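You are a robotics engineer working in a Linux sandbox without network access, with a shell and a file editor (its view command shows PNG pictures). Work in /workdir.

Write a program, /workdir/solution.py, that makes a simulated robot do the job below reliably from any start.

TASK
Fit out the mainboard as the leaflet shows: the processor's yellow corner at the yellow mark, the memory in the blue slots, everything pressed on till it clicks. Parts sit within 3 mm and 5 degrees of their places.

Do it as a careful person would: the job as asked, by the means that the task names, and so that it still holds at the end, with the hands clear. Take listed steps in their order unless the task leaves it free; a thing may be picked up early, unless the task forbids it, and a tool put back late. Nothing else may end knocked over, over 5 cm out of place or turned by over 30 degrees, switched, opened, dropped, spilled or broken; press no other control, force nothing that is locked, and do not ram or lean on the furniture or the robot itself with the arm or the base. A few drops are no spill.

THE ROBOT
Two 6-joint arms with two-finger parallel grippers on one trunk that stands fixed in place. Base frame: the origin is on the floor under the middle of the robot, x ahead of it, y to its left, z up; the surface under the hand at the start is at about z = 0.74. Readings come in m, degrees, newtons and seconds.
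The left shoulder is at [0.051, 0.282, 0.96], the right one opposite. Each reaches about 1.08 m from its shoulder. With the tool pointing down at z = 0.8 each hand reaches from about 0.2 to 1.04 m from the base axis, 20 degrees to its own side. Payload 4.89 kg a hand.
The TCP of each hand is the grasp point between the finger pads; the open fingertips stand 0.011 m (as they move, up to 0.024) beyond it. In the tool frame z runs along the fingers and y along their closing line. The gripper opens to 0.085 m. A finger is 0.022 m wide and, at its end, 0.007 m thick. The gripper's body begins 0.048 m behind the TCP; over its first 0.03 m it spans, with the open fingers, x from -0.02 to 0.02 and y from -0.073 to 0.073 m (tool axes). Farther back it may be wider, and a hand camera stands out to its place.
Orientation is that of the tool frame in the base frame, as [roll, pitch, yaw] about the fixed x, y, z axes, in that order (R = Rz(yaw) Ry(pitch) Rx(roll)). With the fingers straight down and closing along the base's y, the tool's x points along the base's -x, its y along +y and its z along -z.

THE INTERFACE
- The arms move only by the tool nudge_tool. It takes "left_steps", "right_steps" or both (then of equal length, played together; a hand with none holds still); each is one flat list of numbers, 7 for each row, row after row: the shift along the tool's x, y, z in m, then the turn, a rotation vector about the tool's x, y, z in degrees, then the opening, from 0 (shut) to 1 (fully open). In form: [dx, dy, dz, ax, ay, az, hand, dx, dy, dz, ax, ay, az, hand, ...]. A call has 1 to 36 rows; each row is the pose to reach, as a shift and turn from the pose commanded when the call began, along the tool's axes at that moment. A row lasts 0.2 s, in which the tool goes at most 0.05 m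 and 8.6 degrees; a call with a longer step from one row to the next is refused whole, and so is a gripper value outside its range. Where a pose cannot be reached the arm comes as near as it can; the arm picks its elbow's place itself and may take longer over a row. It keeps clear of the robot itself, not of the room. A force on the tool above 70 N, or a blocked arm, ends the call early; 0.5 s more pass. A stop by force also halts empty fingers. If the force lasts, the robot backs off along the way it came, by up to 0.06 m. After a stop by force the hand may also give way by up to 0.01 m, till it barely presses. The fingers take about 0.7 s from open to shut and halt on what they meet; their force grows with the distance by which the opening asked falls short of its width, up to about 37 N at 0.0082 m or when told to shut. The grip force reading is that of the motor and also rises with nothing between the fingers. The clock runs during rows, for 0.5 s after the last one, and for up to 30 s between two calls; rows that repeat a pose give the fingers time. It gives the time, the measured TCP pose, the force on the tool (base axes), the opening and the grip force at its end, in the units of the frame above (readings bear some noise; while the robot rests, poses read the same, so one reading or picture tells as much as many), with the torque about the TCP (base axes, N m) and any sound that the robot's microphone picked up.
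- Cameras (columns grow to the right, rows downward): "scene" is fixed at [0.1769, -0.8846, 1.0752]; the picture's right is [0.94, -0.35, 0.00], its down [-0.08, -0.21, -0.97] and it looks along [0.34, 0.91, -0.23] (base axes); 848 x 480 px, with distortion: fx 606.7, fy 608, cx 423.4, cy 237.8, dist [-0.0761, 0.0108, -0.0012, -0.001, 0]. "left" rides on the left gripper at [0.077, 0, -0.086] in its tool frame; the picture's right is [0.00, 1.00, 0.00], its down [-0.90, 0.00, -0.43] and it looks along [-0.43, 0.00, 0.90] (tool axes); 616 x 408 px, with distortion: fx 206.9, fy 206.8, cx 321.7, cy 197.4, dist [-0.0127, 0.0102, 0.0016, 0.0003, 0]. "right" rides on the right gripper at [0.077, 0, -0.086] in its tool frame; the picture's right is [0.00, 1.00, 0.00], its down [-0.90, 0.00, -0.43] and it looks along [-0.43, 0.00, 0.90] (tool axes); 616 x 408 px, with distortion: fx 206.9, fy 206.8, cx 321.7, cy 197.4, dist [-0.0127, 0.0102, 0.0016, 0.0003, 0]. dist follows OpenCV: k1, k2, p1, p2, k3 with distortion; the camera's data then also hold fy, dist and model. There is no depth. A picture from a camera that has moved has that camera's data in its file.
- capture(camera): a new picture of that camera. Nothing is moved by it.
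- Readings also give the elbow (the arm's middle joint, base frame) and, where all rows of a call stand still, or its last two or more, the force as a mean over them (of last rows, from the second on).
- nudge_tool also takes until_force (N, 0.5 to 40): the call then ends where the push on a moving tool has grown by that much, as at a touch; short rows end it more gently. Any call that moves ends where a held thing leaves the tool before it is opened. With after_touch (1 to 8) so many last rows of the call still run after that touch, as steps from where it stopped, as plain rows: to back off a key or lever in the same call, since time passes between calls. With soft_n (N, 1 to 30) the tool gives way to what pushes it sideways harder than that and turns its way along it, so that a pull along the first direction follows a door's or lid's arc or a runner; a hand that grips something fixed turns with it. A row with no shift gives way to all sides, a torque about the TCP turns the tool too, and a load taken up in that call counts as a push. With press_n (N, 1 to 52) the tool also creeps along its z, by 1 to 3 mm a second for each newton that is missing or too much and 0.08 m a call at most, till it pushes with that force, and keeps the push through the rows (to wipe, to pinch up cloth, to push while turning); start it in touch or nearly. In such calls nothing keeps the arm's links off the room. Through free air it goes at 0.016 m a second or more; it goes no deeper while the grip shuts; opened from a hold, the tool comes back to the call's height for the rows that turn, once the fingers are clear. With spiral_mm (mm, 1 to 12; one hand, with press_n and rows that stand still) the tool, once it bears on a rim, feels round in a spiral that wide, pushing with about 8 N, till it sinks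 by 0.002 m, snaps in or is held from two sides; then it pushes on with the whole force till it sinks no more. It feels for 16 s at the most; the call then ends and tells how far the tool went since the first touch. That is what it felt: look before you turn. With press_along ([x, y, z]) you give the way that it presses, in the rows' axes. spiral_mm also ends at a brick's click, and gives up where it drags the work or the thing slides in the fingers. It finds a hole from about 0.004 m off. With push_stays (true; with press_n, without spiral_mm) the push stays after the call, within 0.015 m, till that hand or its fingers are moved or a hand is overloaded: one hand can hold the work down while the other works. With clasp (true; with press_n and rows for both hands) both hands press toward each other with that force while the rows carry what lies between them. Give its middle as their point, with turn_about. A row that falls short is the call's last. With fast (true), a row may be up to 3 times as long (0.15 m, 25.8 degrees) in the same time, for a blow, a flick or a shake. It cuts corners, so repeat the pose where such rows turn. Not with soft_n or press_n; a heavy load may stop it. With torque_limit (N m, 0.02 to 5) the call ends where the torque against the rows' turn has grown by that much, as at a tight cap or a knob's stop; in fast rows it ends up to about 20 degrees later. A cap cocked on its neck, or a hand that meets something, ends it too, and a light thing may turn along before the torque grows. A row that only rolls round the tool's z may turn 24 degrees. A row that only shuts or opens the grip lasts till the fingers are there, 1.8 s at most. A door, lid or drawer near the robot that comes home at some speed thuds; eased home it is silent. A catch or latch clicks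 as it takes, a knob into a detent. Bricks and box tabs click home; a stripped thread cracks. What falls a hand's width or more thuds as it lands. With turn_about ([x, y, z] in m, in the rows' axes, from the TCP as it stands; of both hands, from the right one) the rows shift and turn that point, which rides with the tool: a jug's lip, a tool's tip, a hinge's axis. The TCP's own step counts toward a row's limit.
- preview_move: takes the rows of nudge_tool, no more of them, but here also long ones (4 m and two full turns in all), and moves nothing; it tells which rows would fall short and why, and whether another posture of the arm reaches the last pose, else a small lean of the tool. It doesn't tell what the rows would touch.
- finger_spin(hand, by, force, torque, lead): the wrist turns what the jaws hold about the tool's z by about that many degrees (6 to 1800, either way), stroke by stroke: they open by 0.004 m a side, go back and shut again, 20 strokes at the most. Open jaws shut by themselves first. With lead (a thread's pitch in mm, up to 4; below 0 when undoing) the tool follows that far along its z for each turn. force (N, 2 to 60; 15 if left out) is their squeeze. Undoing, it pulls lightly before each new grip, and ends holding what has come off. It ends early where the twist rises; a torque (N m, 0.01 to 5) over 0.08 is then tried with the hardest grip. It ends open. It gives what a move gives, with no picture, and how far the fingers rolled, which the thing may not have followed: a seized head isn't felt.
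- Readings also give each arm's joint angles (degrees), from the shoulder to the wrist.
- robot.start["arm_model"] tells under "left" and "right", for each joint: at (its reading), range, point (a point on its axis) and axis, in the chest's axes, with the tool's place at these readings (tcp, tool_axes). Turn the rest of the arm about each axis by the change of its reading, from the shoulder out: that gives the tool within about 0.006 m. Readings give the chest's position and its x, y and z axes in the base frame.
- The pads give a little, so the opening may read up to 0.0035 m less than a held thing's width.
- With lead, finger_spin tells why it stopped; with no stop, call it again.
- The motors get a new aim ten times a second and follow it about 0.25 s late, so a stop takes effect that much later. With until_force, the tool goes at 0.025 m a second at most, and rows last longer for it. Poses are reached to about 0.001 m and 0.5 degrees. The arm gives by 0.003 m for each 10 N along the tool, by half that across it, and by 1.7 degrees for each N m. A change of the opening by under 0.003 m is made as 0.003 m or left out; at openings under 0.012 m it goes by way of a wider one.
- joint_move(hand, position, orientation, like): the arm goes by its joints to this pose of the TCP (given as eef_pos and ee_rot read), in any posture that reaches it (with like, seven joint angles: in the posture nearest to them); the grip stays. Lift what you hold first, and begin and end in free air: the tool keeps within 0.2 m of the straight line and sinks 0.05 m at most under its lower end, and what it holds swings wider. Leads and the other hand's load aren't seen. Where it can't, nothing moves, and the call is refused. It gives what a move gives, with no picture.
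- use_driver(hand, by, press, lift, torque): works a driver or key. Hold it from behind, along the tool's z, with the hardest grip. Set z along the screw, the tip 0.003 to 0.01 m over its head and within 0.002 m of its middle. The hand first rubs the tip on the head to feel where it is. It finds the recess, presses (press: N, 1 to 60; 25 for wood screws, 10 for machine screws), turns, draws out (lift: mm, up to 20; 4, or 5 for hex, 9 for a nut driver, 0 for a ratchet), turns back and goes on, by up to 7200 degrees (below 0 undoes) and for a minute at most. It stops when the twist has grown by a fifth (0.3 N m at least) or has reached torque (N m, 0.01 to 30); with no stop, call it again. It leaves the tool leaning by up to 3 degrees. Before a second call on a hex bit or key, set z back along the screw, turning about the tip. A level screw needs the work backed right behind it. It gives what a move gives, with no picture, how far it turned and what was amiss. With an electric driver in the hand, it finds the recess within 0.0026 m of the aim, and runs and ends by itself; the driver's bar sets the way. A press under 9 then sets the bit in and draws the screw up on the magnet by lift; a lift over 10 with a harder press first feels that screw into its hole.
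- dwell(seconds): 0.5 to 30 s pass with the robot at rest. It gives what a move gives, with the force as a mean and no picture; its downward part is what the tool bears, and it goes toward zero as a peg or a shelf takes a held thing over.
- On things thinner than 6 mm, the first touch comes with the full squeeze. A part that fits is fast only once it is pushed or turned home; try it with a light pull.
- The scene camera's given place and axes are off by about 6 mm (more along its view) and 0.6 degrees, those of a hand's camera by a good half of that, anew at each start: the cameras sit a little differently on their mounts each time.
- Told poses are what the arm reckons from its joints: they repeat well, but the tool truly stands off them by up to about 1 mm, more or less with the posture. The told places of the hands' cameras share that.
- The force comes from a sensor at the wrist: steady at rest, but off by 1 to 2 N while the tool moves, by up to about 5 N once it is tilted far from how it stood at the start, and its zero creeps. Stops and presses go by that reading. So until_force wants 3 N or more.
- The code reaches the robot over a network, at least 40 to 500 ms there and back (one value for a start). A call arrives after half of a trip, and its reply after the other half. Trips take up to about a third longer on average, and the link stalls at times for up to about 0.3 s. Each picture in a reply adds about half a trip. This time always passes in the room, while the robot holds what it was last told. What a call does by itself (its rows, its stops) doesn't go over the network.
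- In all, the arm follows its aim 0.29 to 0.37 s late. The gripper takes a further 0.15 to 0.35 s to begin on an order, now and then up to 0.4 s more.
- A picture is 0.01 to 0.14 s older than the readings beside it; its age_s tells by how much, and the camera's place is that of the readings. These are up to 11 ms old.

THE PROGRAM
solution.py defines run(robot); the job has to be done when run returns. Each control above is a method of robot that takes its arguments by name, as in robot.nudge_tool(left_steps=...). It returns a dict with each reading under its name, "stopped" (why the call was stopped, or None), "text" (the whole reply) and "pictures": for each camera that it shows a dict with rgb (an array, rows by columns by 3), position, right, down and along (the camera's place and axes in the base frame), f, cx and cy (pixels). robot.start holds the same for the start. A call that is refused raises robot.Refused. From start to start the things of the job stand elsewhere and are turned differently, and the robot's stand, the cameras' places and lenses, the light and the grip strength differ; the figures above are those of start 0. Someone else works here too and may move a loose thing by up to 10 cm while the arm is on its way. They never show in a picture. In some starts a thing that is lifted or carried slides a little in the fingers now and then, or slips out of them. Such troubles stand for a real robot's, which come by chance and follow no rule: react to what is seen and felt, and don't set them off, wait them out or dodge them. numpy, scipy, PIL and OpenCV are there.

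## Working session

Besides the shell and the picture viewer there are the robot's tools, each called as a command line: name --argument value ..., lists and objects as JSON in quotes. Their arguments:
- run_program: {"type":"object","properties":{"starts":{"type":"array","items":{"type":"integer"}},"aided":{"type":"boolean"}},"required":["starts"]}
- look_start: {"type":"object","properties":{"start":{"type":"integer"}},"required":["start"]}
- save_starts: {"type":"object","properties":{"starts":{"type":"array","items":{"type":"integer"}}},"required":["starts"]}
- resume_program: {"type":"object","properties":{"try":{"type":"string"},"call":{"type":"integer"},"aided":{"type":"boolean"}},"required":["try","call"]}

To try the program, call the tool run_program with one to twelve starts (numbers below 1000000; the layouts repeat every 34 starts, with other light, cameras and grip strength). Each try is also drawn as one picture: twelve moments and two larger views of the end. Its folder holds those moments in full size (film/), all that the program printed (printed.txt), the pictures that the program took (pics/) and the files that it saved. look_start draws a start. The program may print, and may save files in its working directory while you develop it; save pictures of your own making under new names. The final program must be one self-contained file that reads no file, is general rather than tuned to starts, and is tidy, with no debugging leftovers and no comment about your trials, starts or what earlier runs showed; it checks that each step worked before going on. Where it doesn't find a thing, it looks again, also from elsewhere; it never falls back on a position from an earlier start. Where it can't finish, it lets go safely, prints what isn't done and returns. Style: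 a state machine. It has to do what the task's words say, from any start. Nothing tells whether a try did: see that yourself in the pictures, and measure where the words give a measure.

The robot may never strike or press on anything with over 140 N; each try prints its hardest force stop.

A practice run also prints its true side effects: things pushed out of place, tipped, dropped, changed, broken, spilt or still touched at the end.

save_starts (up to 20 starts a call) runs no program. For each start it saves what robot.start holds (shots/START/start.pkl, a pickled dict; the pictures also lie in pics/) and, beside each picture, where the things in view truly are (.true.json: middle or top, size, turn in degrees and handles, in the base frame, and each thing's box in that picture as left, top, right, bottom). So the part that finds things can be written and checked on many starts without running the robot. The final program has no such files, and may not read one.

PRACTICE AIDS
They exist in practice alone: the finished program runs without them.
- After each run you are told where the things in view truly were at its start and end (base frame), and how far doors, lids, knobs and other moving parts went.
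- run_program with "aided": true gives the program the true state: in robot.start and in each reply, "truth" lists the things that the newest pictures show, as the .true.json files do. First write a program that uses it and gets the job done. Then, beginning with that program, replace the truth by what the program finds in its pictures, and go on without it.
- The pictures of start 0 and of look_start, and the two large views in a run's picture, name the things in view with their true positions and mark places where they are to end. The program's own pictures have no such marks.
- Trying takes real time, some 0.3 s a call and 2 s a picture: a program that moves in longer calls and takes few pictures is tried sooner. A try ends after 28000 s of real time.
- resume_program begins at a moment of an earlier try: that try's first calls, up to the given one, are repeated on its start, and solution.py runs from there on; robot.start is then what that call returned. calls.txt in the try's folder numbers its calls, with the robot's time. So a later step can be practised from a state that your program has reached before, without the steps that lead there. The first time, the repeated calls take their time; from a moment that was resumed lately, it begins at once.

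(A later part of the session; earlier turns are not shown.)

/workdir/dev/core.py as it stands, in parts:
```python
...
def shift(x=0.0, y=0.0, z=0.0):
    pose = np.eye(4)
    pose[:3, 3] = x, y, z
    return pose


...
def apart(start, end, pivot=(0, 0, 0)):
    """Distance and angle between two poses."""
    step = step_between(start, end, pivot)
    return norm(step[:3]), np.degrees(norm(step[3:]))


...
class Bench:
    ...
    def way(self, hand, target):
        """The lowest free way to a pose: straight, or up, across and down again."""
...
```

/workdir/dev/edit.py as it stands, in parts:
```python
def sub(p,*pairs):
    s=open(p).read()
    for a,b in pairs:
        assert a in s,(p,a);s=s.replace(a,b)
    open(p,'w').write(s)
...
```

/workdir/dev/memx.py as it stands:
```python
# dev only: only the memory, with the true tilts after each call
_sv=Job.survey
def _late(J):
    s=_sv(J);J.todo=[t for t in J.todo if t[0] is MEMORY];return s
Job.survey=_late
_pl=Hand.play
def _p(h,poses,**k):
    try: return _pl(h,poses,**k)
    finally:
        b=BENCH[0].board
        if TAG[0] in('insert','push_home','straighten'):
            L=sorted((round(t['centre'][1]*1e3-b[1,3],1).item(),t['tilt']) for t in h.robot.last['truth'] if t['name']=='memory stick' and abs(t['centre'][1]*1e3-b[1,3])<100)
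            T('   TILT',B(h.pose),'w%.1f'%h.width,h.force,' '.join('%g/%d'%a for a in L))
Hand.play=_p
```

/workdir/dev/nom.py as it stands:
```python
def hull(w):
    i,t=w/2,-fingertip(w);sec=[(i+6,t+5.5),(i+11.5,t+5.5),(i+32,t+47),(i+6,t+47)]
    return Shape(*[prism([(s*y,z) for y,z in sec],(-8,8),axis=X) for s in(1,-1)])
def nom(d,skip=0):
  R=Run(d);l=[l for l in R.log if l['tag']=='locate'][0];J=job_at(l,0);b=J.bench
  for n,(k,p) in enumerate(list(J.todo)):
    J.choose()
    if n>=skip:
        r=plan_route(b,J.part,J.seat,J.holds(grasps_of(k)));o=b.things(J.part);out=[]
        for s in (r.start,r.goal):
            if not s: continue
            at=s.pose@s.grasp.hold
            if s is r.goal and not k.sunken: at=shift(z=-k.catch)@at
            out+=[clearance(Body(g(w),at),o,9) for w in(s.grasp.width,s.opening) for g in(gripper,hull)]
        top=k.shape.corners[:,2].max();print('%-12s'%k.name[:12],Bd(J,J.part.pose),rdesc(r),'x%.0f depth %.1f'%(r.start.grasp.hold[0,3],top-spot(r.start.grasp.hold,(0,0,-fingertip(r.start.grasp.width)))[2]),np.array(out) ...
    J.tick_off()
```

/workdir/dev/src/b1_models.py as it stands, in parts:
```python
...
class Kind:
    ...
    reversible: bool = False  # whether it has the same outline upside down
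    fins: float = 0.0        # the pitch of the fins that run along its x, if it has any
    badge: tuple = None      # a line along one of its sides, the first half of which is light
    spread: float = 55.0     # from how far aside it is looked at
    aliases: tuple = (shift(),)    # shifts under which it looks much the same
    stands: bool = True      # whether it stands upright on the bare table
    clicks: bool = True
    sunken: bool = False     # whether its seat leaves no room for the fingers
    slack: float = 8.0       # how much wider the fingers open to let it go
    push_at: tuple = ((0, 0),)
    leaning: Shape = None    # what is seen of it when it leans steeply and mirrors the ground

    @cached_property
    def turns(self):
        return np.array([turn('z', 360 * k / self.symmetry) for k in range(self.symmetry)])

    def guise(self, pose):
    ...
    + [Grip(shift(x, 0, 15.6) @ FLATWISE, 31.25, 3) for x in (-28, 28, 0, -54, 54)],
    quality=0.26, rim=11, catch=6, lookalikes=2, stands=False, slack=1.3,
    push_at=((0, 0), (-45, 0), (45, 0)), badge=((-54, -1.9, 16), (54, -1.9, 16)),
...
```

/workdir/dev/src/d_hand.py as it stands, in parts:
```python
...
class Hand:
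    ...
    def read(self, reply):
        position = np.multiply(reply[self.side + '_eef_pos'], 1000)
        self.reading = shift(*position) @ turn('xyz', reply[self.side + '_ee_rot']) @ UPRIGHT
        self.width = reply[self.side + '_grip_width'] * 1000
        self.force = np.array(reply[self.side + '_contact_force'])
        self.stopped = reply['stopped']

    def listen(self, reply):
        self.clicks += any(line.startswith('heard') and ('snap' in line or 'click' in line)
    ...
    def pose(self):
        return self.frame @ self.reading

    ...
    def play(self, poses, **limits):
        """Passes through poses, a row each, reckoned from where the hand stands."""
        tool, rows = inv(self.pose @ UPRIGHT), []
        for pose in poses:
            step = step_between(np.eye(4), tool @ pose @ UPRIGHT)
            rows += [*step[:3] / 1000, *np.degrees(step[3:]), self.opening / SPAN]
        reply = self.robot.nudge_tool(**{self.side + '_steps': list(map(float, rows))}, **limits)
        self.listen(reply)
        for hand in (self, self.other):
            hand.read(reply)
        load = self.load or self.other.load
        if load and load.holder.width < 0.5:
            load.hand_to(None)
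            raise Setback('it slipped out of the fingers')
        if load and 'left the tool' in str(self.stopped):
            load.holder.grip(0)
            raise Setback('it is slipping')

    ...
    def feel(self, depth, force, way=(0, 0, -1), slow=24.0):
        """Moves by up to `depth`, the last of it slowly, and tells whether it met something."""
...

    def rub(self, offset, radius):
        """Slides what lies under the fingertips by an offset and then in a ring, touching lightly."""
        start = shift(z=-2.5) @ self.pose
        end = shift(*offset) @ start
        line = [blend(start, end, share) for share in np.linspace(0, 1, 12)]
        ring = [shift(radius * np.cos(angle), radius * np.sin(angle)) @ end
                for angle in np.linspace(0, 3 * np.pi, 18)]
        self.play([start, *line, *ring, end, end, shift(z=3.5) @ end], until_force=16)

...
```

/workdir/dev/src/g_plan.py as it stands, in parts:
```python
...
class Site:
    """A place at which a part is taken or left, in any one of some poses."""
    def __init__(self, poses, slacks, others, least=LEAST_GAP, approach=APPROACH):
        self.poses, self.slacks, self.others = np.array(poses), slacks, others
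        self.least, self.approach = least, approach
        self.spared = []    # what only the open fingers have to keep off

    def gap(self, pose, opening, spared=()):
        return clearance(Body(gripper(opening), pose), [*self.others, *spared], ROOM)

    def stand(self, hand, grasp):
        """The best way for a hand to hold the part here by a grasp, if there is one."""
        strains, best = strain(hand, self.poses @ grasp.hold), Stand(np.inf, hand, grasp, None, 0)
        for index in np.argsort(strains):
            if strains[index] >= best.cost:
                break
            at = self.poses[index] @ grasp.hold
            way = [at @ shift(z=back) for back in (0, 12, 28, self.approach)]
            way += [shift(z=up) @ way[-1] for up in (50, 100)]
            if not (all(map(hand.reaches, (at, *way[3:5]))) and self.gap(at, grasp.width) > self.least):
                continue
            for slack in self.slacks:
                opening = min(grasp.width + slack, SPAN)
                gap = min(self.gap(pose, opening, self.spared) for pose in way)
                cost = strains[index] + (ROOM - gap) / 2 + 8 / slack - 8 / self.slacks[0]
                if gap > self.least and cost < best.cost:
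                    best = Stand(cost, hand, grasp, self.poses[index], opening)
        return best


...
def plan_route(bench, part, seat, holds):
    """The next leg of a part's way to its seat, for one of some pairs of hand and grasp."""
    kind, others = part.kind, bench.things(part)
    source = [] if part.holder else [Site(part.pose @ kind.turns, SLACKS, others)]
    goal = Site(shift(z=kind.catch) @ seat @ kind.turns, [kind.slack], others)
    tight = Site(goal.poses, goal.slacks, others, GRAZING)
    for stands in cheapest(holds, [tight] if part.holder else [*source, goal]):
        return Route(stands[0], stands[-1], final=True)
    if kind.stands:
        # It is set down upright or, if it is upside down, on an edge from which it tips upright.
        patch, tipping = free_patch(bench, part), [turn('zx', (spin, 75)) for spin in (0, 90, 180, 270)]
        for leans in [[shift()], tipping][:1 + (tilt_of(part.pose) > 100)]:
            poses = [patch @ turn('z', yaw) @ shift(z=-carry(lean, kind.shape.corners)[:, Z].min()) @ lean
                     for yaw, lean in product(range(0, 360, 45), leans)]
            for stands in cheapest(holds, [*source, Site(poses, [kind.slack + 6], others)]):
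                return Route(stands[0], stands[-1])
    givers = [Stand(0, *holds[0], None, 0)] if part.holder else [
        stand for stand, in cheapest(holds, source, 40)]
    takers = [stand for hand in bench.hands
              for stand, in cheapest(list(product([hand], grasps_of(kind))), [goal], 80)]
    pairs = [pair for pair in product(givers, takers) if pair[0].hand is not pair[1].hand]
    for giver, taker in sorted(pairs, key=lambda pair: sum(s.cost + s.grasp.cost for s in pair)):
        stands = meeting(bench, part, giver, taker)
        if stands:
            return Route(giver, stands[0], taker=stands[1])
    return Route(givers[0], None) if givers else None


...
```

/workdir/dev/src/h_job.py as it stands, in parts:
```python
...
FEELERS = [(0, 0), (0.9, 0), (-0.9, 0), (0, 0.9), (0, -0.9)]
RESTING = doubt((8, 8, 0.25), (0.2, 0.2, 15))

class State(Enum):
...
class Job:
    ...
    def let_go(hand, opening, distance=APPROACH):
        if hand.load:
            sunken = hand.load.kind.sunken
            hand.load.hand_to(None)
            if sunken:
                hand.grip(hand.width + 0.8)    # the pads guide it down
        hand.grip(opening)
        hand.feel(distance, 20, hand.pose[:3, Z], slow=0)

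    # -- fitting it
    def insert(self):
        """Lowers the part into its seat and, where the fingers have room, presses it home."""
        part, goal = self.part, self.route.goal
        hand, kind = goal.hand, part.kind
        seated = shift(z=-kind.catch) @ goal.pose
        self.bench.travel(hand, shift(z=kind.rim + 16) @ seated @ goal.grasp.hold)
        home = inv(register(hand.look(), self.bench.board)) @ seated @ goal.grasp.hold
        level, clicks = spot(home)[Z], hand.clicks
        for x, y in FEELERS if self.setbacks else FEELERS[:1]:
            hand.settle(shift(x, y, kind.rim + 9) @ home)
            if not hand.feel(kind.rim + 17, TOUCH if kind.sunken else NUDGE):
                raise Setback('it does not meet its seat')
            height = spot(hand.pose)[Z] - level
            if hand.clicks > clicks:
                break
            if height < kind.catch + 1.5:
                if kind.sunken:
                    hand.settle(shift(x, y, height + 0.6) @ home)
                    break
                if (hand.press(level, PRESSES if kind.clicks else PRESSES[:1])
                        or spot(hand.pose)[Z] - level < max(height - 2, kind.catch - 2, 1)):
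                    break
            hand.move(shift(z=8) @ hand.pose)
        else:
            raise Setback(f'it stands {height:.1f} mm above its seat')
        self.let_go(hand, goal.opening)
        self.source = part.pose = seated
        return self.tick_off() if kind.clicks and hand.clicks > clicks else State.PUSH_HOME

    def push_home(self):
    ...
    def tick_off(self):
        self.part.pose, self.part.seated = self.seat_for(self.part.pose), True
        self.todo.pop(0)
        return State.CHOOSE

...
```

```bash
cd /workdir; cp -r dev/src /tmp/src_before10; grep -h -i "left the tool" -r runs/025_start141/*.txt | head -3 | cut -c1-400; cd dev; cat edit.py; python3 - <<'EOF'
from edit import *
sub('src/d_hand.py',
("""    def rub(self, offset, radius):""",
'''    def withdraw(self, distance):
        """Backs straight away, also from a part that the fingers still touch."""
        end = self.pose @ shift(z=distance)
        for _ in range(3):
            self.feel(apart(self.pose, end)[0], 20, end[:3, Z], slow=0)
            if not self.slipped:
                break

    def rub(self, offset, radius):'''),
("""        self.stopped = reply['stopped']
""","""        self.stopped = reply['stopped']
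        self.slipped = 'left the tool' in str(self.stopped)
"""),
("if load and 'left the tool' in str(self.stopped):","if load and self.slipped:"))
sub('src/h_job.py',
("        hand.feel(distance, 20, hand.pose[:3, Z], slow=0)\n","        hand.withdraw(distance)\n"),
("""        self.let_go(hand, goal.opening)
        self.source = part.pose = seated
        return self.tick_off() if kind.clicks and hand.clicks > clicks else State.PUSH_HOME
""","""        clicked = kind.clicks and hand.clicks > clicks
        self.let_go(hand, hand.width + LIMP if clicked and kind.crowded else goal.opening)
        self.source = part.pose = seated
        return self.tick_off() if clicked else State.PUSH_HOME
"""),
("RESTING = doubt","LIMP = 1.3    # so much wider than a part, the fingers stop squeezing but do not move\nRESTING = doubt"))
sub('src/b1_models.py',
("    slack: float = 8.0 ","    crowded: bool = False    # whether opening fingers may push its seated neighbour aslant\n    slack: float = 8.0 "),
("stands=False, slack=1.3,","stands=False, crowded=True, slack=3.8,"))
sub('src/g_plan.py',
("        self.spared = []    # what only the open fingers have to keep off\n",
 "        self.spared = []    # what only the open fingers have to keep off\n        self.plunge = 0     # how much lower the hand presses the part\n"),
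("""            if not (all(map(hand.reaches, (at, *way[3:5]))) and self.gap(at, grasp.width) > self.least):
""","""            if (not all(map(hand.reaches, (at, *way[3:5])))
                    or self.gap(shift(z=-self.plunge) @ at, grasp.width) <= self.least):
"""),
("""    tight = Site(goal.poses""","""    goal.plunge = 0 if kind.sunken else kind.catch
    tight = Site(goal.poses"""))
EOF
./py <<'EOF'
exec(open('nom.py').read());nom('022_start141',0)
EOF
```

```text
def sub(p,*pairs):
    s=open(p).read()
    for a,b in pairs:
        assert a in s,(p,a);s=s.replace(a,b)
    open(p,'w').write(s)
def between(p,a,b,new):
    s=open(p).read();i=s.index(a);j=s.index(b,i+1) if b else len(s)
    open(p,'w').write(s[:i]+new+s[j:])
processor    [-150.0 -211.6 -3.4 y-0.1 t0.0] r(w38 o60 y-0 t0 c0.0+0.0)=>r(w38 o46 y0 t0 c0.1+0.0) x0 depth 8.8 [6.6 9.  8.8 8.6 2.6 8.2 3.8 9. ]
processor he [124.0 -195.7 -3.1 y18.6 t0.0] r(w58 o80 y19 t0 c0.0+0.0)=>r(w58 o72 y0 t0 c0.0+0.0) x0 depth 21.0 [9 9 9 9 9 9 9 9]
push pin     [80.2 -334.9 2.7 y0.1 t0.0] r(w12 o34 y0 t0 c0.0+0.0)=>r(w12 o20 y30 t0 c0.1+0.0) x0 depth 12.6 [9.  9.  9.  9.  2.  7.6 4.  9. ]
push pin     [40.2 -335.0 2.7 y0.1 t0.0] r(w12 o34 y0 t0 c0.0+0.0)=>r(w12 o20 y-30 t0 c0.1+0.0) x0 depth 12.6 [9.  9.  9.  9.  2.  7.6 4.  9. ]
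push pin     [0.2 -335.0 2.7 y0.1 t0.0] r(w12 o34 y0 t0 c0.0+0.0)=>r(w12 o20 y-30 t0 c0.1+0.0) x0 depth 12.6 [9.  9.  9.  9.  2.  7.6 4.  9. ]
push pin     [-39.8 -335.0 2.7 y0.1 t0.0] r(w12 o34 y0 t0 c0.0+0.0)=>r(w12 o20 y30 t0 c0.1+0.0) x0 depth 12.6 [9.  9.  9.  9.  2.  7.6 4.  9. ]
cooler fan   [238.6 -266.4 -12.1 y36.9 t0.0] r(w60 o82 y37 t0 c0.1+0.0)=>r(w60 o74 y0 t0 c0.0+0.0) x0 depth 13.1 [2.  7.5 8.8 9.  2.  7.5 8.  9. ]
square heat  [-140.3 -363.5 -10.6 y-51.2 t0.0] r(w36 o58 y-51 t0 c0.2+0.0)=>r(w36 o44 y0 t0 c0.5+0.0) x0 depth 12.0 [6.  9.  9.  9.  2.5 6.  1.5 7. ]
narrow heat  [172.1 98.7 -7.6 y0.0 t180.0] l(w14 o36 y-61 t0 c1.1+0.0)->- x-0 depth 1.0 [ 1.  -2.9  2.4 -2.1]
narrow heat  [-161.1 -28.4 -7.6 y-163.9 t0.0] r(w14 o21 y-74 t0 c1.2+0.4)=>r(w14 o20 y90 t0 c1.0+0.4) x-0 depth 13.0 [ 6.5  0.6  5.4 -2.8  5.2  0.5  3.3  0.1]
memory stick [60.1 200.5 0.0 y-0.0 t0.0] l(w3 o25 y-0 t0 c0.0+0.0)=>l(w3 o7 y0 t0 c1.1+0.0) x0 depth 13.2 [9.  9.  8.6 6.7 9.  9.  9.  9. ]
memory stick [60.1 236.5 0.0 y-0.0 t0.0] l(w3 o25 y-0 t0 c0.0+0.0)=>l(w3 o7 y0 t0 c2.0+0.0) x0 depth 13.2 [ 9.   9.   8.6  6.7  2.6  1.2  0.8 -0.6]
memory stick [60.1 272.5 0.0 y-0.0 t0.0] l(w3 o25 y-0 t0 c0.0+0.0)=>l(w3 o7 y0 t0 c0.1+0.0) x0 depth 13.2 [9.  9.  8.6 6.7 9.  9.  9.  9. ]
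memory stick [60.1 308.5 0.0 y-0.0 t0.0] l(w3 o25 y-0 t0 c0.0+1.3)=>l(w3 o7 y0 t0 c1.2+1.3) x0 depth 10.5 [9.  9.  9.  9.  1.2 1.2 0.5 0.7]
security mod [-145.4 186.0 -2.6 y-0.1 t0.0] l(w18 o31 y-0 t0 c0.6+0.0)=>l(w18 o24 y0 t0 c0.5+0.0) x0 depth 14.0 [5.  5.8 3.3 0.4 9.  9.  8.6 9. ]
coin cell    [-150.0 -271.6 -4.0 y-0.1 t0.0] r(w20 o42 y-0 t0 c0.0+0.0)=>r(w20 o26 y0 t0 c0.8+0.0) x0 depth 7.1 [ 4.3  9.   9.   9.   2.1  0.   2.4 -2.5]
network card [-146.5 275.3 24.4 y-0.1 t0.0] l(w2 o24 y90 t0 c0.7+0.0)=>l(w2 o13 y90 t0 c0.8+0.0) x0 depth 43.0 [9 9 9 9 9 9 9 9]
video card   [-88.6 263.8 24.4 y-0.1 t0.0] l(w13 o35 y90 t0 c0.7+0.0)=>l(w13 o23 y90 t0 c1.0+0.0) x-6 depth 41.0 [9.  9.  9.  9.  9.  9.  9.  6.3]
```

```bash
cd /workdir/dev; sed -i 's/crowded=True, slack=3.8/crowded=True, slack=4/' src/b1_models.py; python3 build.py harness.py trace.py memx.py
```

```text
(no output)
```

run_program --starts '[141,144,147,142]' --aided true

```text
start 141: the program ran to its end; ended at 630 s after 328 calls; force stops 0; side effects: none; picture: runs/026_start141/film.png
truly, at the start (base frame, m): processor middle [0.516, -0.306, 0.756], turned -92.0 degrees; processor heat sink middle [0.787, -0.285, 0.758], turned 108.0 degrees; coin cell middle [0.509, -0.359, 0.756], turned -96.0 degrees; push pin middle [0.623, -0.425, 0.762], turned -90.0 degrees; push pin middle [0.663, -0.425, 0.762], turned -90.0 degrees; push pin middle [0.703, -0.425, 0.762], turned -90.0 degrees; push pin middle [0.743, -0.425, 0.762], turned -90.0 degrees; cooler fan middle [0.902, -0.356, 0.747], turned -53.0 degrees; memory stick middle [0.723, 0.219, 0.76], turned -90.0 degrees; memory stick middle [0.723, 0.183, 0.76], turned -90.0 degrees; memory stick middle [0.723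, 0.147, 0.76], turned -90.0 degrees; memory stick middle [0.723, 0.111, 0.76], turned -90.0 degrees; red video card middle [0.574, 0.173, 0.784], turned -90.0 degrees; blue network card middle [0.516, 0.185, 0.784], turned -90.0 degrees; security module middle [0.518, 0.097, 0.757], turned -90.0 degrees; narrow heat sink middle [0.835, 0.009, 0.752], turned -61.0 degrees
truly, at the end (base frame, m): processor middle [0.516, -0.306, 0.756], turned -92.0 degrees; processor heat sink middle [0.787, -0.285, 0.758], turned 108.0 degrees; coin cell middle [0.509, -0.359, 0.756], turned -96.0 degrees; push pin middle [0.623, -0.425, 0.762], turned -90.0 degrees; push pin middle [0.663, -0.425, 0.762], turned -90.0 degrees; push pin middle [0.703, -0.425, 0.762], turned -90.0 degrees; push pin middle [0.743, -0.425, 0.762], turned -90.0 degrees; cooler fan middle [0.902, -0.356, 0.747], turned -53.0 degrees; memory stick middle [0.705, 0.001, 0.778], turned -90.0 degrees; memory stick middle [0.705, -0.017, 0.778], turned -90.0 degrees; memory stick middle [0.705, -0.181, 0.778], turned -90.0 degrees; memory stick middle [0.705, -0.162, 0.778], turned -90.0 degrees; red video card middle [0.574, 0.173, 0.784], turned -90.0 degrees; blue network card middle [0.516, 0.185, 0.784], turned -90.0 degrees; security module middle [0.518, 0.097, 0.757], turned -90.0 degrees; narrow heat sink middle [0.835, 0.009, 0.752], turned -61.0 degrees
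calls 324 time 623.2

start 144: the program ran to its end; ended at 322 s after 163 calls; force stops 0; side effects: none; picture: runs/026_start144/film.png
truly, at the start (base frame, m): processor middle [0.408, -0.204, 0.756], turned -79.0 degrees; processor heat sink middle [0.52, -0.197, 0.758], turned -91.0 degrees; coin cell middle [0.412, -0.256, 0.756], turned -86.0 degrees; push pin middle [0.523, -0.325, 0.762], turned -90.0 degrees; push pin middle [0.563, -0.325, 0.762], turned -90.0 degrees; push pin middle [0.603, -0.325, 0.762], turned -90.0 degrees; push pin middle [0.643, -0.325, 0.762], turned -90.0 degrees; cooler fan middle [0.632, -0.186, 0.747], turned 163.0 degrees; memory stick middle [0.623, 0.319, 0.76], turned -90.0 degrees; memory stick middle [0.623, 0.283, 0.76], turned -90.0 degrees; memory stick middle [0.623, 0.247, 0.76], turned -90.0 degrees; memory stick middle [0.623, 0.211, 0.76], turned -90.0 degrees; red video card middle [0.474, 0.273, 0.784], turned -90.0 degrees; blue network card middle [0.416, 0.285, 0.784], turned -90.0 degrees; security module middle [0.418, 0.197, 0.757], turned -90.0 degrees; narrow heat sink middle [0.386, -0.015, 0.752], turned 40.0 degrees
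truly, at the end (base frame, m): processor middle [0.408, -0.204, 0.756], turned -79.0 degrees; processor heat sink middle [0.52, -0.197, 0.758], turned -91.0 degrees; coin cell middle [0.412, -0.256, 0.756], turned -86.0 degrees; push pin middle [0.523, -0.325, 0.762], turned -90.0 degrees; push pin middle [0.563, -0.325, 0.762], turned -90.0 degrees; push pin middle [0.603, -0.325, 0.762], turned -90.0 degrees; push pin middle [0.643, -0.325, 0.762], turned -90.0 degrees; cooler fan middle [0.632, -0.186, 0.747], turned 163.0 degrees; memory stick middle [0.605, 0.101, 0.778], turned -90.0 degrees; memory stick middle [0.605, 0.082, 0.778], turned -90.0 degrees; memory stick middle [0.605, -0.08, 0.778], turned -90.0 degrees; memory stick middle [0.605, -0.061, 0.778], turned -90.0 degrees; red video card middle [0.474, 0.273, 0.784], turned -90.0 degrees; blue network card middle [0.416, 0.285, 0.784], turned -90.0 degrees; security module middle [0.418, 0.197, 0.757], turned -90.0 degrees; narrow heat sink middle [0.386, -0.015, 0.752], turned 40.0 degrees
calls 159 time 315.6

start 147: the program ran to its end; ended at 322 s after 168 calls; force stops 0; side effects: none; picture: runs/026_start147/film.png
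truly, at the start (base frame, m): processor middle [0.513, -0.249, 0.756], turned -90.0 degrees; processor heat sink middle [0.726, -0.271, 0.758], turned -88.0 degrees; coin cell middle [0.511, -0.297, 0.751], turned -97.0 degrees; push pin middle [0.623, -0.375, 0.762], turned -90.0 degrees; push pin middle [0.663, -0.375, 0.762], turned -90.0 degrees; push pin middle [0.703, -0.375, 0.762], turned -90.0 degrees; push pin middle [0.743, -0.375, 0.762], turned -90.0 degrees; cooler fan middle [0.615, -0.277, 0.747], turned -105.0 degrees; memory stick middle [0.723, 0.269, 0.76], turned -90.0 degrees; memory stick middle [0.723, 0.233, 0.76], turned -90.0 degrees; memory stick middle [0.723, 0.197, 0.76], turned -90.0 degrees; memory stick middle [0.723, 0.161, 0.76], turned -90.0 degrees; red video card middle [0.574, 0.223, 0.784], turned -90.0 degrees; blue network card middle [0.516, 0.235, 0.784], turned -90.0 degrees; security module middle [0.518, 0.147, 0.757], turned -90.0 degrees; narrow heat sink middle [0.498, -0.103, 0.752], turned 132.0 degrees
truly, at the end (base frame, m): processor middle [0.513, -0.249, 0.756], turned -90.0 degrees; processor heat sink middle [0.726, -0.271, 0.758], turned -88.0 degrees; coin cell middle [0.511, -0.297, 0.751], turned -97.0 degrees; push pin middle [0.623, -0.375, 0.762], turned -90.0 degrees; push pin middle [0.663, -0.375, 0.762], turned -90.0 degrees; push pin middle [0.703, -0.375, 0.762], turned -90.0 degrees; push pin middle [0.743, -0.375, 0.762], turned -90.0 degrees; cooler fan middle [0.615, -0.277, 0.747], turned -105.0 degrees; memory stick middle [0.705, 0.052, 0.778], turned -90.0 degrees; memory stick middle [0.705, 0.032, 0.778], turned -90.0 degrees; memory stick middle [0.705, -0.131, 0.778], turned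 -90.0 degrees; memory stick middle [0.705, -0.112, 0.778], turned -90.0 degrees; red video card middle [0.574, 0.223, 0.784], turned -90.0 degrees; blue network card middle [0.516, 0.235, 0.784], turned -90.0 degrees; security module middle [0.518, 0.147, 0.757], turned -90.0 degrees; narrow heat sink middle [0.498, -0.103, 0.752], turned 132.0 degrees
calls 163 time 314.0

start 142: the program ran to its end; ended at 385 s after 180 calls; force stops 0; side effects: none; picture: runs/026_start142/film.png
truly, at the start (base frame, m): processor middle [0.509, -0.295, 0.756], turned -81.0 degrees; processor heat sink middle [0.656, -0.287, 0.758], turned -97.0 degrees; coin cell middle [0.513, -0.359, 0.756], turned -90.0 degrees; push pin middle [0.623, -0.425, 0.762], turned -90.0 degrees; push pin middle [0.663, -0.425, 0.762], turned -90.0 degrees; push pin middle [0.703, -0.425, 0.762], turned -90.0 degrees; push pin middle [0.743, -0.425, 0.762], turned -90.0 degrees; cooler fan middle [0.784, -0.305, 0.747], turned 163.0 degrees; memory stick middle [0.723, 0.219, 0.76], turned -90.0 degrees; memory stick middle [0.723, 0.183, 0.76], turned -90.0 degrees; memory stick middle [0.723, 0.147, 0.76], turned -90.0 degrees; memory stick middle [0.723, 0.111, 0.76], turned -90.0 degrees; red video card middle [0.574, 0.173, 0.784], turned -90.0 degrees; blue network card middle [0.516, 0.185, 0.784], turned -90.0 degrees; security module middle [0.518, 0.097, 0.757], turned -90.0 degrees; narrow heat sink middle [0.496, -0.026, 0.752], turned 26.0 degrees
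truly, at the end (base frame, m): processor middle [0.509, -0.295, 0.756], turned -81.0 degrees; processor heat sink middle [0.656, -0.287, 0.758], turned -97.0 degrees; coin cell middle [0.513, -0.359, 0.756], turned -90.0 degrees; push pin middle [0.623, -0.425, 0.762], turned -90.0 degrees; push pin middle [0.663, -0.425, 0.762], turned -90.0 degrees; push pin middle [0.703, -0.425, 0.762], turned -90.0 degrees; push pin middle [0.743, -0.425, 0.762], turned -90.0 degrees; cooler fan middle [0.784, -0.305, 0.747], turned 163.0 degrees; memory stick middle [0.705, 0.0, 0.778], turned -90.0 degrees; memory stick middle [0.705, -0.018, 0.778], turned -90.0 degrees; memory stick middle [0.705, -0.181, 0.778], turned -90.0 degrees; memory stick middle [0.705, -0.162, 0.778], turned -90.0 degrees; red video card middle [0.574, 0.173, 0.784], turned -90.0 degrees; blue network card middle [0.516, 0.185, 0.784], turned -90.0 degrees; security module middle [0.518, 0.097, 0.757], turned -90.0 degrees; narrow heat sink middle [0.496, -0.026, 0.752], turned 26.0 degrees
calls 176 time 377.3
```

```bash
cd /workdir; for r in runs/026*; do echo $r; grep -E "!!|ENDTILT" $r/trace.txt | cut -c1-160; done; awk '$1>=140' runs/026_start144/trace.txt | cut -c1-170; echo; awk '$1>=92 && $1<=108' runs/026_start144/trace.txt | grep TILT| cut -c1-170
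```

```text
runs/026_start141
 152    293 !! Setback('it slipped out of the fingers')  ['[42.2 90.4 98.7 y-0.2 t0.3]', '[-242.8 -390.5 240.6 y-0.0 t0.1]']
 208    399 !! Setback('the fingers could not get around it')  ['[34.6 154.7 11.7 y0.2 t0.1]', '[-242.8 -390.4 240.5 y-0.0 t0.0]']
 265    500 !! Setback('the fingers could not get around it')  ['[56.7 160.2 5.3 y-0.1 t0.1]', '[-242.4 -390.7 240.6 y-0.0 t0.0]']
 328    630 ENDTILT 16 [('memory s', 2)]
runs/026_start142
 153    325 !! Setback('it stands 9.6 mm above its seat')  ['[42.4 90.7 65.9 y-0.2 t0.1]', '[-242.1 -390.1 240.4 y0.1 t0.1]']
 180    385 ENDTILT 16 []
runs/026_start144
 163    322 ENDTILT 16 [('memory s', 2), ('memory s', 2), ('memory s', 2)]
runs/026_start147
 168    322 ENDTILT 16 [('coin cel', 40), ('memory s', 2), ('memory s', 2)]
 141    279    feel l 45 5N -> False [60.3 308.0 28.7 y0.1 t0.1] F[-0.4  0.3  0. ] w25.7 clicks 3
 142    281    grip l 0.0 -> 3.5 F[-0.4  0.2  0. ]
 143    284    draw True [59.9 307.8 58.4 y0.1 t0.1] w3.5
 143    284    plan_route l(w3.5 o8 y0 t0 c1.0+0.0)=>l(w3.5 o8 y0 t0 c1.0+0.0)
 143    284    end cpu 0.6 [60.1 308.5 13.5 y0.1 t0.0] truth-mine [ 0.8 -0.5 -1.5] yaw 0.0 tilt 0.0
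 143    284 == insert memory stick
 144    286    TILT [60.0 307.9 118.7 y0.1 t0.1] w3.5 [-0.3  0.6 -1.2] -90.9/2 -71.9/2 71.1/0
 145    290    TILT [40.7 90.4 118.4 y-0.2 t0.2] w3.5 [-0.5  1.  -0.8] -90.9/2 -71.9/2 71.1/0 90.1/0
 146    291    TILT [41.9 90.7 74.4 y-0.2 t0.2] w3.5 [-0.7  0.7 -0.4] -90.9/2 -71.9/2 71.1/0 91.1/0
 147    291    register [-0.2 -0.1  0.2]
 148    293    TILT [42.2 89.6 67.2 y0.3 t0.2] w3.5 [-0.8  0.9 -0.7] -90.9/2 -71.9/2 71.1/0 90.1/0
 149    294    TILT [41.9 90.6 67.0 y-0.2 t0.2] w3.5 [-0.3  0.5 -0.4] -90.9/2 -71.9/2 71.1/0 91.1/0
 150    297    TILT [41.7 90.4 52.3 y-0.2 t0.3] w3.5 [-0.6  0.2 -0.6] -90.9/2 -71.9/2 71.1/0 90.1/0
 150    297    feel l 28 9N -> True [41.7 90.4 52.3 y-0.2 t0.3] F[-0.6  0.2 -0.6] w3.5 clicks 3
 151    299    TILT [41.7 90.2 51.2 y-0.2 t0.3] w3.5 [-0.8  0.3 -0.8] -90.9/2 -71.9/2 71.1/0 90.1/0
 151    299    feel l 15 14N -> True [41.7 90.2 51.2 y-0.2 t0.3] F[-0.8  0.3 -0.8] w3.5 clicks 3
 152    302    TILT [41.7 89.8 47.1 y-0.2 t0.1] w3.5 [-0.2  0.1  0.3] -90.9/2 -71.9/2 71.1/0 90.1/0
 152    302    feel l 19 21N -> True [41.7 89.8 47.1 y-0.2 t0.1] F[-0.2  0.1  0.3] w3.5 clicks 4
 153    303    TILT [41.7 89.8 47.1 y-0.2 t0.1] w3.5 [-0.6  0.5 -0.3] -90.9/2 -71.9/2 71.1/0 90.1/0
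 153    303    grip l 4.8 -> 3.5 F[-0.6  0.5 -0.3]
 154    304    TILT [41.5 90.8 60.8 y-0.2 t0.1] w3.9 [-0.7  0.7 -1.3] -90.9/2 -71.9/2 71.1/0 90.1/2
 154    304    feel l 45 20N -> True [41.5 90.8 60.8 y-0.2 t0.1] F[-0.7  0.7 -1.3] w3.9 clicks 4
 155    306    TILT [41.4 90.8 92.3 y-0.2 t0.1] w3.9 [-0.4  0.6 -0.9] -90.9/2 -71.9/2 71.1/0 90.1/2
 155    306    feel l 31 20N -> False [41.4 90.8 92.3 y-0.2 t0.1] F[-0.4  0.6 -0.9] w3.9 clicks 4
 155    306    end cpu 0.2 [42.0 91.0 2.5 y-0.0 t0.0] truth-mine [ 0.4 -0.9 -1.5] yaw 0.0 tilt 2.0
 155    306 == choose memory stick
 155    306 == finish memory stick
 156    307    grip l 4.8 -> 3.9 F[ 0.   0.4 -0.8]
 157    310    feel l 45 20N -> False [41.5 91.1 137.1 y-0.2 t0.1] F[-0.1  0.6 -1.1] w3.9 clicks 4
 158    312    feel l 25 9N -> False [42.0 91.3 162.2 y-0.2 t0.1] F[-0.2  0.5 -1.3] w3.9 clicks 4
 159    316 PRINT the mainboard is fitted out
 159    316    end cpu 0.0 [42.0 91.0 2.5 y-0.0 t0.0] truth-mine [ 0.4 -0.9 -1.5] yaw 0.0 tilt 2.0
 163    322 ENDTILT 16 [('memory s', 2), ('memory s', 2), ('memory s', 2)]

  95    198    TILT [60.1 236.1 95.1 y-0.3 t0.2] w3.5 [-0.1  0.1 -0.6] -71.9/2
  96    202    TILT [42.5 -91.3 96.8 y-0.3 t0.3] w3.5 [ 0.   0.2 -1. ] -90.9/0 -71.9/2
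  97    204    TILT [42.6 -91.2 70.6 y-0.3 t0.3] w3.5 [-0.1  0.3  0.1] -90.9/0 -71.9/2
  99    205    TILT [42.5 -91.3 64.3 y-0.3 t0.3] w3.5 [-0.3  0.6  0.1] -90.9/0 -71.9/2
 100    206    TILT [41.5 -91.5 63.7 y-0.3 t0.3] w3.5 [ 0.1  0.6 -0.4] -90.9/0 -71.9/2
 101    207    TILT [42.5 -91.3 63.6 y-0.3 t0.4] w3.5 [-0.1  0.3 -0.5] -90.9/1 -71.9/2
 102    210    TILT [41.5 -91.8 49.0 y-0.3 t0.4] w3.5 [-0.5  0.2 -0.6] -91.9/1 -71.9/2
 103    212    TILT [41.5 -92.1 48.5 y-0.3 t0.5] w3.5 [-0.4  0.1 -1. ] -91.9/1 -71.9/2
 104    215    TILT [42.0 -92.0 43.8 y-0.3 t0.3] w3.5 [-0.3 -0.2  0.9] -91.9/0 -71.9/2
 105    216    TILT [42.0 -92.0 43.9 y-0.3 t0.3] w3.5 [-0.3  0.6  0.2] -91.9/0 -71.9/2
 106    218    TILT [41.6 -91.0 57.5 y-0.3 t0.4] w3.9 [-0.4  0.6 -0.6] -90.9/2 -71.9/2
 107    220    TILT [41.6 -90.8 88.5 y-0.3 t0.3] w3.9 [-0.3  0.  -0.8] -90.9/2 -71.9/2
```

```bash
cd /workdir/dev; cat tilts.py; ./py <<'EOF'
import sys;sys.argv=['','022'];exec(open('tilts.py').read())
EOF
cat viz.py
```

```text
from viz import *
import sys
for p in sys.argv[1:]:
  for R in runs(p):
    try: b=tboard(R)
    except Exception: continue
    last={}
    for l in R.log:
        for t in l['truth'] or []:
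            k=NAMES.get(t['name'])
            if not k: continue
            c=np.array(t['centre'])*1e3-spot(b)
            for i,s in enumerate(k.seats):
                d=c-s-k.shape.middle
                if norm(d)<7: last[k.name[:6]+k.name[-2:],i]=(t['tilt'],round(norm(d[:2]),1).item())
    print(p,R.name,len(last),' '.join('%s%d:%d/%g'%(*k,*v) for k,v in last.items() if v[0]>2 or v[1]>1.8))
022 140 15 memoryck0:4/0.9 memoryck2:9/2.1
022 141 15 memoryck0:7/1.9 memoryck2:5/1.1
022 142 15 memoryck1:9/2.1 memoryck2:7/2.1
022 143 15 memoryck0:4/0.9 memoryck2:9/2.1
022 144 15 push pin0:3/0.6 memoryck0:7/1.9 memoryck2:7/1.1
022 145 15 memoryck1:3/1.1 memoryck2:7/2.1
022 146 15 memoryck0:4/0.9 memoryck2:7/2.1
022 147 13 memoryck2:6/1.1
022 148 16 push pin0:3/0.6 memoryck0:6/1.9 memoryck2:7/2.1
022 149 17 memoryck0:4/0.9 memoryck2:6/1.1
022 192 15 memoryck0:4/0.9 memoryck2:7/1.1
022 196 15 memoryck0:5/0.9 memoryck2:8/2.1
import pickle,glob,json,os
from core import *
np.set_printoptions(precision=2,suppress=True,linewidth=200)
def pic(f):
    p=json.load(open(f[:-4]+'.json'));p['rgb']=cv2.imread(f)[:,:,::-1].copy();return p
class Run:
    def __init__(s,d):
        d=sorted(glob.glob(f'/workdir/runs/{d}'+('' if '_' in d else '*')))[0];s.d=d
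        s.log=pickle.load(open(d+'/log.pkl','rb'))
        F=sorted([f for f in glob.glob(d+'/pics/*.png') if int(os.path.basename(f).split('_')[0])>0],key=lambda f:int(os.path.basename(f).split('_')[0]))
        F=F[len(F)-len(s.log):] if len(F)>len(s.log) else F
        s.name=d.split('start')[-1]
        s.e={int(os.path.basename(f).split('_')[0]):(f,l) for f,l in zip(F,s.log)};s.c={};s.ids=list(s.e)
    def __getitem__(s,i):
        if i not in s.c:
            f,l=s.e[i];v=View(pic(f),l['pose'].copy(),l['gains'],[Body(gripper(round(min(w,85))),p) for p,w in l['hands']]);v.l=l;v.i=i;s.c[i]=v
        return s.c[i]
    def tag(s,t,side=None): return [s[i] for i in s.ids if s.e[i][1]['tag']==t and side in(None,s.e[i][1]['side'])]
def runs(p): return [Run(os.path.basename(d)) for d in sorted(glob.glob(f'/workdir/runs/{p}_*'),key=lambda d:int(d.split('start')[-1]))]
SHAPES=[BOARD,LEAFLET]+[r.shape for r in RACKS]
import time
def draw(v,bodies,at=None,half=None,size=450,col=(255,0,255),raw=False,blockers=()):
    if at is None: c=v.size/2;hx,hy=v.size/2
    else: c=v.project(np.array([at]))[0];hx=hy=half/v.grain(at)
    k=size/2/hx;M=np.array([[k,0,k*(hx-c[0])],[0,k,k*(hy-c[1])]])
    im=cv2.warpAffine(v.rgb,M,(size,int(2*hy*k)),flags=cv2.INTER_CUBIC);im=np.ascontiguousarray((255*np.clip(im/255,0,1)**.75).astype(np.uint8))
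    for b in bodies:
        eye=spot(inv(b.pose),v.eye)
        if (b.shape.tones==TONE['other']).all() or raw:
            P,T,A,B=b.shape.edges;s=P-eye;P=P[np.sum(s*A,1)*np.sum(s*B,1)<0]
            P=P[b.shape.cast(eye,P)[0]>norm(P-eye,axis=1)-.5]
        else:
            P=b.shape.outline(eye,0.5).points;P=P[~hidden(v.eye,carry(b.pose,P),[*v.hands,*blockers])]
        P=carry(b.pose,P);P=P[carry(inv(v.pose),P)[:,2]>5]
        for u in v.project(P)@M[:,:2].T+M[:,2]:
            if abs(u).max()<5000: cv2.circle(im,tuple(np.round(u*16).astype(int)),12,col,-1,cv2.LINE_AA,4)
    cv2.putText(im,str(getattr(v,'i','')),(3,14),0,.5,(255,255,0),1)
    return im
def sheet(ims,cols):
    H=max(i.shape[0] for i in ims);W=max(i.shape[1] for i in ims)
    ims=[cv2.copyMakeBorder(i,0,H-i.shape[0],0,W-i.shape[1],0) for i in ims]
    while len(ims)%cols: ims.append(ims[0]*0)
    cv2.imwrite('/tmp/m.png',np.vstack([np.hstack(ims[i:i+cols]) for i in range(0,len(ims),cols)])[:,:,::-1])
def plane(v,T,u,w,k=6,tick=5):
    """rectified picture of the xy plane of frame T (x right, y up) with ticks"""
    a,b=np.meshgrid(np.arange(u[0],u[1],1/k),np.arange(w[1],w[0],-1/k))
    uv=v.project(carry(T,np.c_[a.ravel(),b.ravel(),a.ravel()*0])).reshape(*a.shape,2).astype(np.float32)
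    im=np.ascontiguousarray((255*np.clip(cv2.remap(v.rgb,uv,None,cv2.INTER_CUBIC)/255,0,1)**.7).astype(np.uint8))
    xs=[x for x in range(int(u[0]),int(u[1])) if x%tick==0];ys=[y for y in range(int(w[0]),int(w[1])) if y%tick==0]
    for x in xs:
        for y in ys: cv2.circle(im,(round((x-u[0])*k),round((w[1]-y)*k)),1 if x%(2*tick)==0 and y%(2*tick)==0 else 0,(255,0,255),-1)
        if x%(2*tick)==0: cv2.putText(im,str(x),(int((x-u[0])*k)-8,10),0,.35,(255,255,0),1)
    for y in ys:
        if y%(2*tick)==0: cv2.putText(im,str(y),(0,int((w[1]-y)*k)+4),0,.35,(255,255,0),1)
    return im
if os.path.exists('/tmp/m.png'): os.remove('/tmp/m.png')
NAMES={k.name:k for k in KINDS};NAMES['blue network card']=NETWORK_CARD;NAMES['red video card']=VIDEO_CARD
def tpose(t):
    k=NAMES[t['name']];P=turn('z',t['yaw']+90);m=k.shape.middle.copy()
    if k is PROCESSOR_SINK: m[2]=18
    return shift(*(np.array(t['centre'])*1e3-spot(P,m)))@P
def truths(vs):
    T=[]
    for v in vs:
        for t in v.l['truth'] or []:
            if t['name'] in NAMES and not any(t['name']==u['name'] and norm(np.subtract(t['centre'],u['centre']))<.008 for u in T): T.append(t)
    return [(NAMES[t['name']],tpose(t),t['tilt']) for t in T]
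RPOS=[(-150,-234),(20,-336),(60,256),(-115,255)]
def tboard(R):
    P=[p for k,p,_ in truths([R[i] for i in R.ids[:2]]) if k is VIDEO_CARD]
    c=[t for i in R.ids[:2] for t in R.e[i][1]['truth'] if t['name']=='red video card'][0]['centre']
    return shift(c[0]*1e3+89,c[1]*1e3-262.8,759.6)
def tfix(R):
    b=tboard(R);return [Body(BOARD,b)]+[Body(r.shape,b@shift(*p,-19.6)) for r,p in zip(RACKS,RPOS)]
def err(k,p,q):
    n=max(k.symmetry,k.lookalikes);d=spot(p,k.shape.middle)-spot(q,k.shape.middle)
    return np.r_[d,tilt_of(p),(yaw_of(p)-yaw_of(q)+180/n)%(360/n)-180/n]
def cases(p='010'):
    for R in runs(p):
        if not R.tag('survey'): continue
        fx=tfix(R)+[Body(TABLE,shift(z=740))]
        for n,k in NAMES.items():
            vs=R.tag(n if 'card' not in n else 'security module')[:3]
            if not vs or n in('network card','video card'): continue
            T=truths(vs[-1:]);aim=spot(vs[-1].l['hands'][0][0]);c=[t for t in T if t[0] is k]
            if not c: continue
            _,P,tilt=min(c,key=lambda t:norm((spot(t[1])-aim)[:2]))
            if tilt>3 or (k is NARROW_SINK and R.name in('14','32')): continue
            yield R,k,P,vs,fx+[Body(kk.shape,p) for kk,p,_ in T if p is not P]
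class Fake:
    start=pickle.load(open('../shots/0/start.pkl','rb'))
def bench_of(R):
    B=Bench(Fake);B.board=tboard(R);B.fixtures=tfix(R);L=pickle.load(open(R.d+'/leaf.pkl','rb'));B.fixtures.append(Body(LEAFLET,shift(*spot(L)[:2],740)@turn('z',yaw_of(L))))
    for r,F in zip(RACKS,B.fixtures[1:]): B.parts+=[Part(k,F.pose@shift(*p)) for k,p in r.stock]
    B.parts+=[Part(k,shift(*spot(p)[:2],740)@turn('z',yaw_of(p))) for k,p,_ in truths(R.tag('survey')) if k in(FAN,PROCESSOR_SINK,NARROW_SINK,SQUARE_SINK)]
    for h in B.hands: h.reading=shift(420,h.outward*480,1000)
    return B
def desc(s):
    if s is None or s.pose is None: return '-'
    at=s.pose@s.grasp.hold;return '%s(w%.0f o%.0f y%.0f t%.0f c%.1f+%.1f)'%(s.hand.side[0],s.grasp.width,s.opening,yaw_of(at),tilt_of(at),s.cost,s.grasp.cost)
def rdesc(r): return 'NONE' if not r else desc(r.start)+('=>' if r.final else '->')+desc(r.goal)+(' taker '+desc(r.taker) if r.taker else '')
def pairs(R,kind=None):
    """measure pairs: (views, kind, believed pose)"""
    I=[i for i in R.ids if R.e[i][1]['tag']=='measure']
    for a,b in zip(I,I[1:]):
        la,lb=R.e[a][1],R.e[b][1]
        if lb['n']!=la['n']+1: continue
        k,p=[(KINDS[k],p) for k,p,h,s in la['parts'] if h][0]
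        if kind in(None,k): yield [R[a],R[b]],k,p
def others_of(l,skip):
    return [Body(TABLE,shift(z=spot(l['board'])[Z]-19.6))]+[Body(SHAPES[s],p) for s,p in l['fixtures']]+[Body(KINDS[k].shape,p) for j,(k,p,h,s) in enumerate(l['parts']) if j!=skip]
def located(R):
    """(ids of 3 locate views, aim id, part index, kind, pose as picked)"""
    for n,i in enumerate(R.ids):
        l=R.e[i][1]
        if l['tag']=='pick' and R.e[R.ids[n-1]][1]['tag']=='locate':
            at=spot(l['hands'][0][0],(0,0,-65))
            j=int(np.argmin([norm(spot(p,KINDS[k].shape.middle)-at)+1e3*s for k,p,h,s in l['parts']]))
            yield R.ids[n-3:n],i,j,KINDS[l['parts'][j][0]],l['parts'][j][1]


def job_at(l,j):
    """a Job as it stood at a logged view, with part j in work"""
    Fake.Refused=KeyError;J=Job(Fake);b=J.bench;b.board=l['board'];b.table=spot(b.board)[Z]-19.6
    b.fixtures=[Body(SHAPES[s],p) for s,p in l['fixtures']];b.parts=[Part(KINDS[k],p.copy(),None,s) for k,p,h,s in l['parts']]
    for h in b.hands: h.reading=shift(420,h.outward*480,1000)
    J.part=b.parts[j];k=J.part.kind;J.seat=b.board@shift(*k.seats[min(sum(p.seated for p in b.parts if p.kind is k),len(k.seats)-1)]);J.source=J.part.pose
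    return J
def Bd(J,p): p=inv(J.bench.board)@p;return '[%.1f %.1f %.1f y%.1f t%.1f]'%(*spot(p,J.part.kind.shape.middle),yaw_of(p),tilt_of(p))
def lost(d,a,b,k):
    R=Run(d);S=R.tag('survey')[:12]
    L=[R[i] for i in R.ids if a<R.e[i][1]['n']<=b][-12:]
    l=L[-1].l;first=[R.e[i][1] for i in R.ids if R.e[i][1]['tag']=='locate'][0]
    j=[j for j,(kk,p,h,s) in enumerate(l['parts']) if KINDS[kk] is k and not s and apart(p,first['parts'][j][1])[0]>20][0]
    gone=[Body(KINDS[kk].shape,p0) for n,((kk,p,h,s),(_,p0,_,_)) in enumerate(zip(l['parts'],first['parts'])) if s or n==j]
    come=[Body(KINDS[kk].shape,p) for kk,p,h,s in l['parts'] if s]
    return R,L,l,j,Changes(S,L,752,others_of(l,j),gone,come,Body(k.shape,first['parts'][j][1]))
LOST=[('017_start0',927,953,MODULE),('017_start11',183,208,PIN),('017_start13',291,316,PIN),('017_start13',699,725,NARROW_SINK)]
def upto(R,n,c=3): return [R[i] for i in [i for i in R.ids if R.e[i][1]['n']<=n][-c:]]
def tr_of(V,k,near=None):
    T=[t for v in V[::-1] for t in v.l['truth'] or [] if NAMES.get(t['name']) is k]
    t=T[0] if near is None else min(T,key=lambda t:norm(np.array(t['centre'])*1e3-near))
    return np.array(t['centre'])*1e3,t
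def idx(l,k,near=None):
    return min([j for j,(kk,p,h,s) in enumerate(l['parts']) if KINDS[kk] is k and not s],key=lambda j:0 if near is None else norm(spot(l['parts'][j][1])-near))
def slides(d):
    """call numbers at which slide_out began"""
    R=Run(d);return R,[(int(l.split()[0]),l.split('slide_out')[1].strip()) for l in open(R.d+'/trace.txt') if '== slide_out' in l]
def changes_at(R,n,j):
    """Changes from the last overview up to call n"""
    ids=[i for i in R.ids if R.e[i][1]['n']<=n];tags=[R.e[i][1]['tag'] for i in ids]
    s=max(a for a in range(1,len(ids)) if tags[a]=='search' and tags[a-1]!='search')
    L=[R[i] for i in R.ids[s:s+12]];l=L[-1].l;first=[R.e[i][1] for i in R.ids if R.e[i][1]['tag']=='locate'][0]
    gone=[Body(KINDS[kk].shape,p0) for m,((kk,p,h,st),(_,p0,_,_)) in enumerate(zip(l['parts'],first['parts'])) if st or m==j]
    come=[b for b in gone if b.pose[2,3]>750]+[Body(KINDS[kk].shape,p) for kk,p,h,st in l['parts'] if st]
    k=KINDS[l['parts'][j][0]]
    return Changes(R.tag('survey')[:12],L,752,others_of(l,j),gone,come,Body(k.shape,first['parts'][j][1])),s+12
def inwork(R,l,k):
    first=[R.e[i][1] for i in R.ids if R.e[i][1]['tag']=='locate'][0];seat=l['board']@shift(*k.seats[sum(s for kk,p,h,s in l['parts'] if KINDS[kk] is k)])
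    return min([j for j,(kk,p,h,s) in enumerate(l['parts']) if KINDS[kk] is k and not s],key=lambda j:norm(spot(first['parts'][j][1],k.shape.middle)-spot(seat)))
import core
def stages(k,V,oth,ch,P,centre,reach):
    shape=k.shape
    f=refine(shape,P,V,oth);f=refine(shape,f.pose,V,oth);P=f.pose
    twins=[Body(shape.wrapping,b.pose) for b in oth if b.shape is shape];M=[v.masked(twins+oth[1:]) for v in V]
    b=V[0].l['board'];m=spot(P,shape.middle)
    print('true',spot(inv(b),m),tilt_of(P),'q %.2f masked %.2f weighed %.2f'%(f.quality,refine(shape,P,M,oth).quality,ch.weighed(shape,f).quality),'clear %.1f'%clearance(Body(shape,P),oth,0),'promising',promising(shape,m[None],M),'novel',ch.novelty(m[None]))
    sp=max(3.5,shape.radius/7);Q=resting_poses(shape,M,oth,lattice(reach,sp)+centre,attitudes(max(k.symmetry,k.lookalikes),True),ch)
    def near(Q):
        d=norm(spot(Q,shape.middle)-m,axis=1);a=np.min([np.degrees(np.arccos(np.clip((np.sum(Q[:,:3,:3]*(P@turn('z',360*i/max(k.symmetry,k.lookalikes)))[:3,:3],(1,2))-1)/2,-1,1))) for i in range(max(k.symmetry,k.lookalikes))],0);return d,a
    d,a=near(Q);s=rough_scores(shape,Q,M,sp/2);ok=(d<15)&(a<32)
    print(len(Q),'near',ok.sum(),'rank',ok.any() and (s>s[ok].max()).sum(),'score %.3f best %.3f true %.3f'%(s[ok].max() if ok.any() else 0,s.max(),rough_scores(shape,P[None],M,sp/2)[0]))
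    Q=distinct(shape,Q,s,30);d,a=near(Q);i=np.argmin(d+a/2);print('top30 %.0f %.0f'%(d[i],a[i]))
    Q,s=climb(shape,Q,M,np.array([sp/2,sp/2,3,.2,.2,.12]));d,a=near(Q);i=np.argmin(d+a/2);print('climbed %.0f %.0f rank %d'%(d[i],a[i],(s>s[i]).sum()),s[i],s.max(),rough_scores(shape,P[None],M,sp/2*.15))
    return P
```

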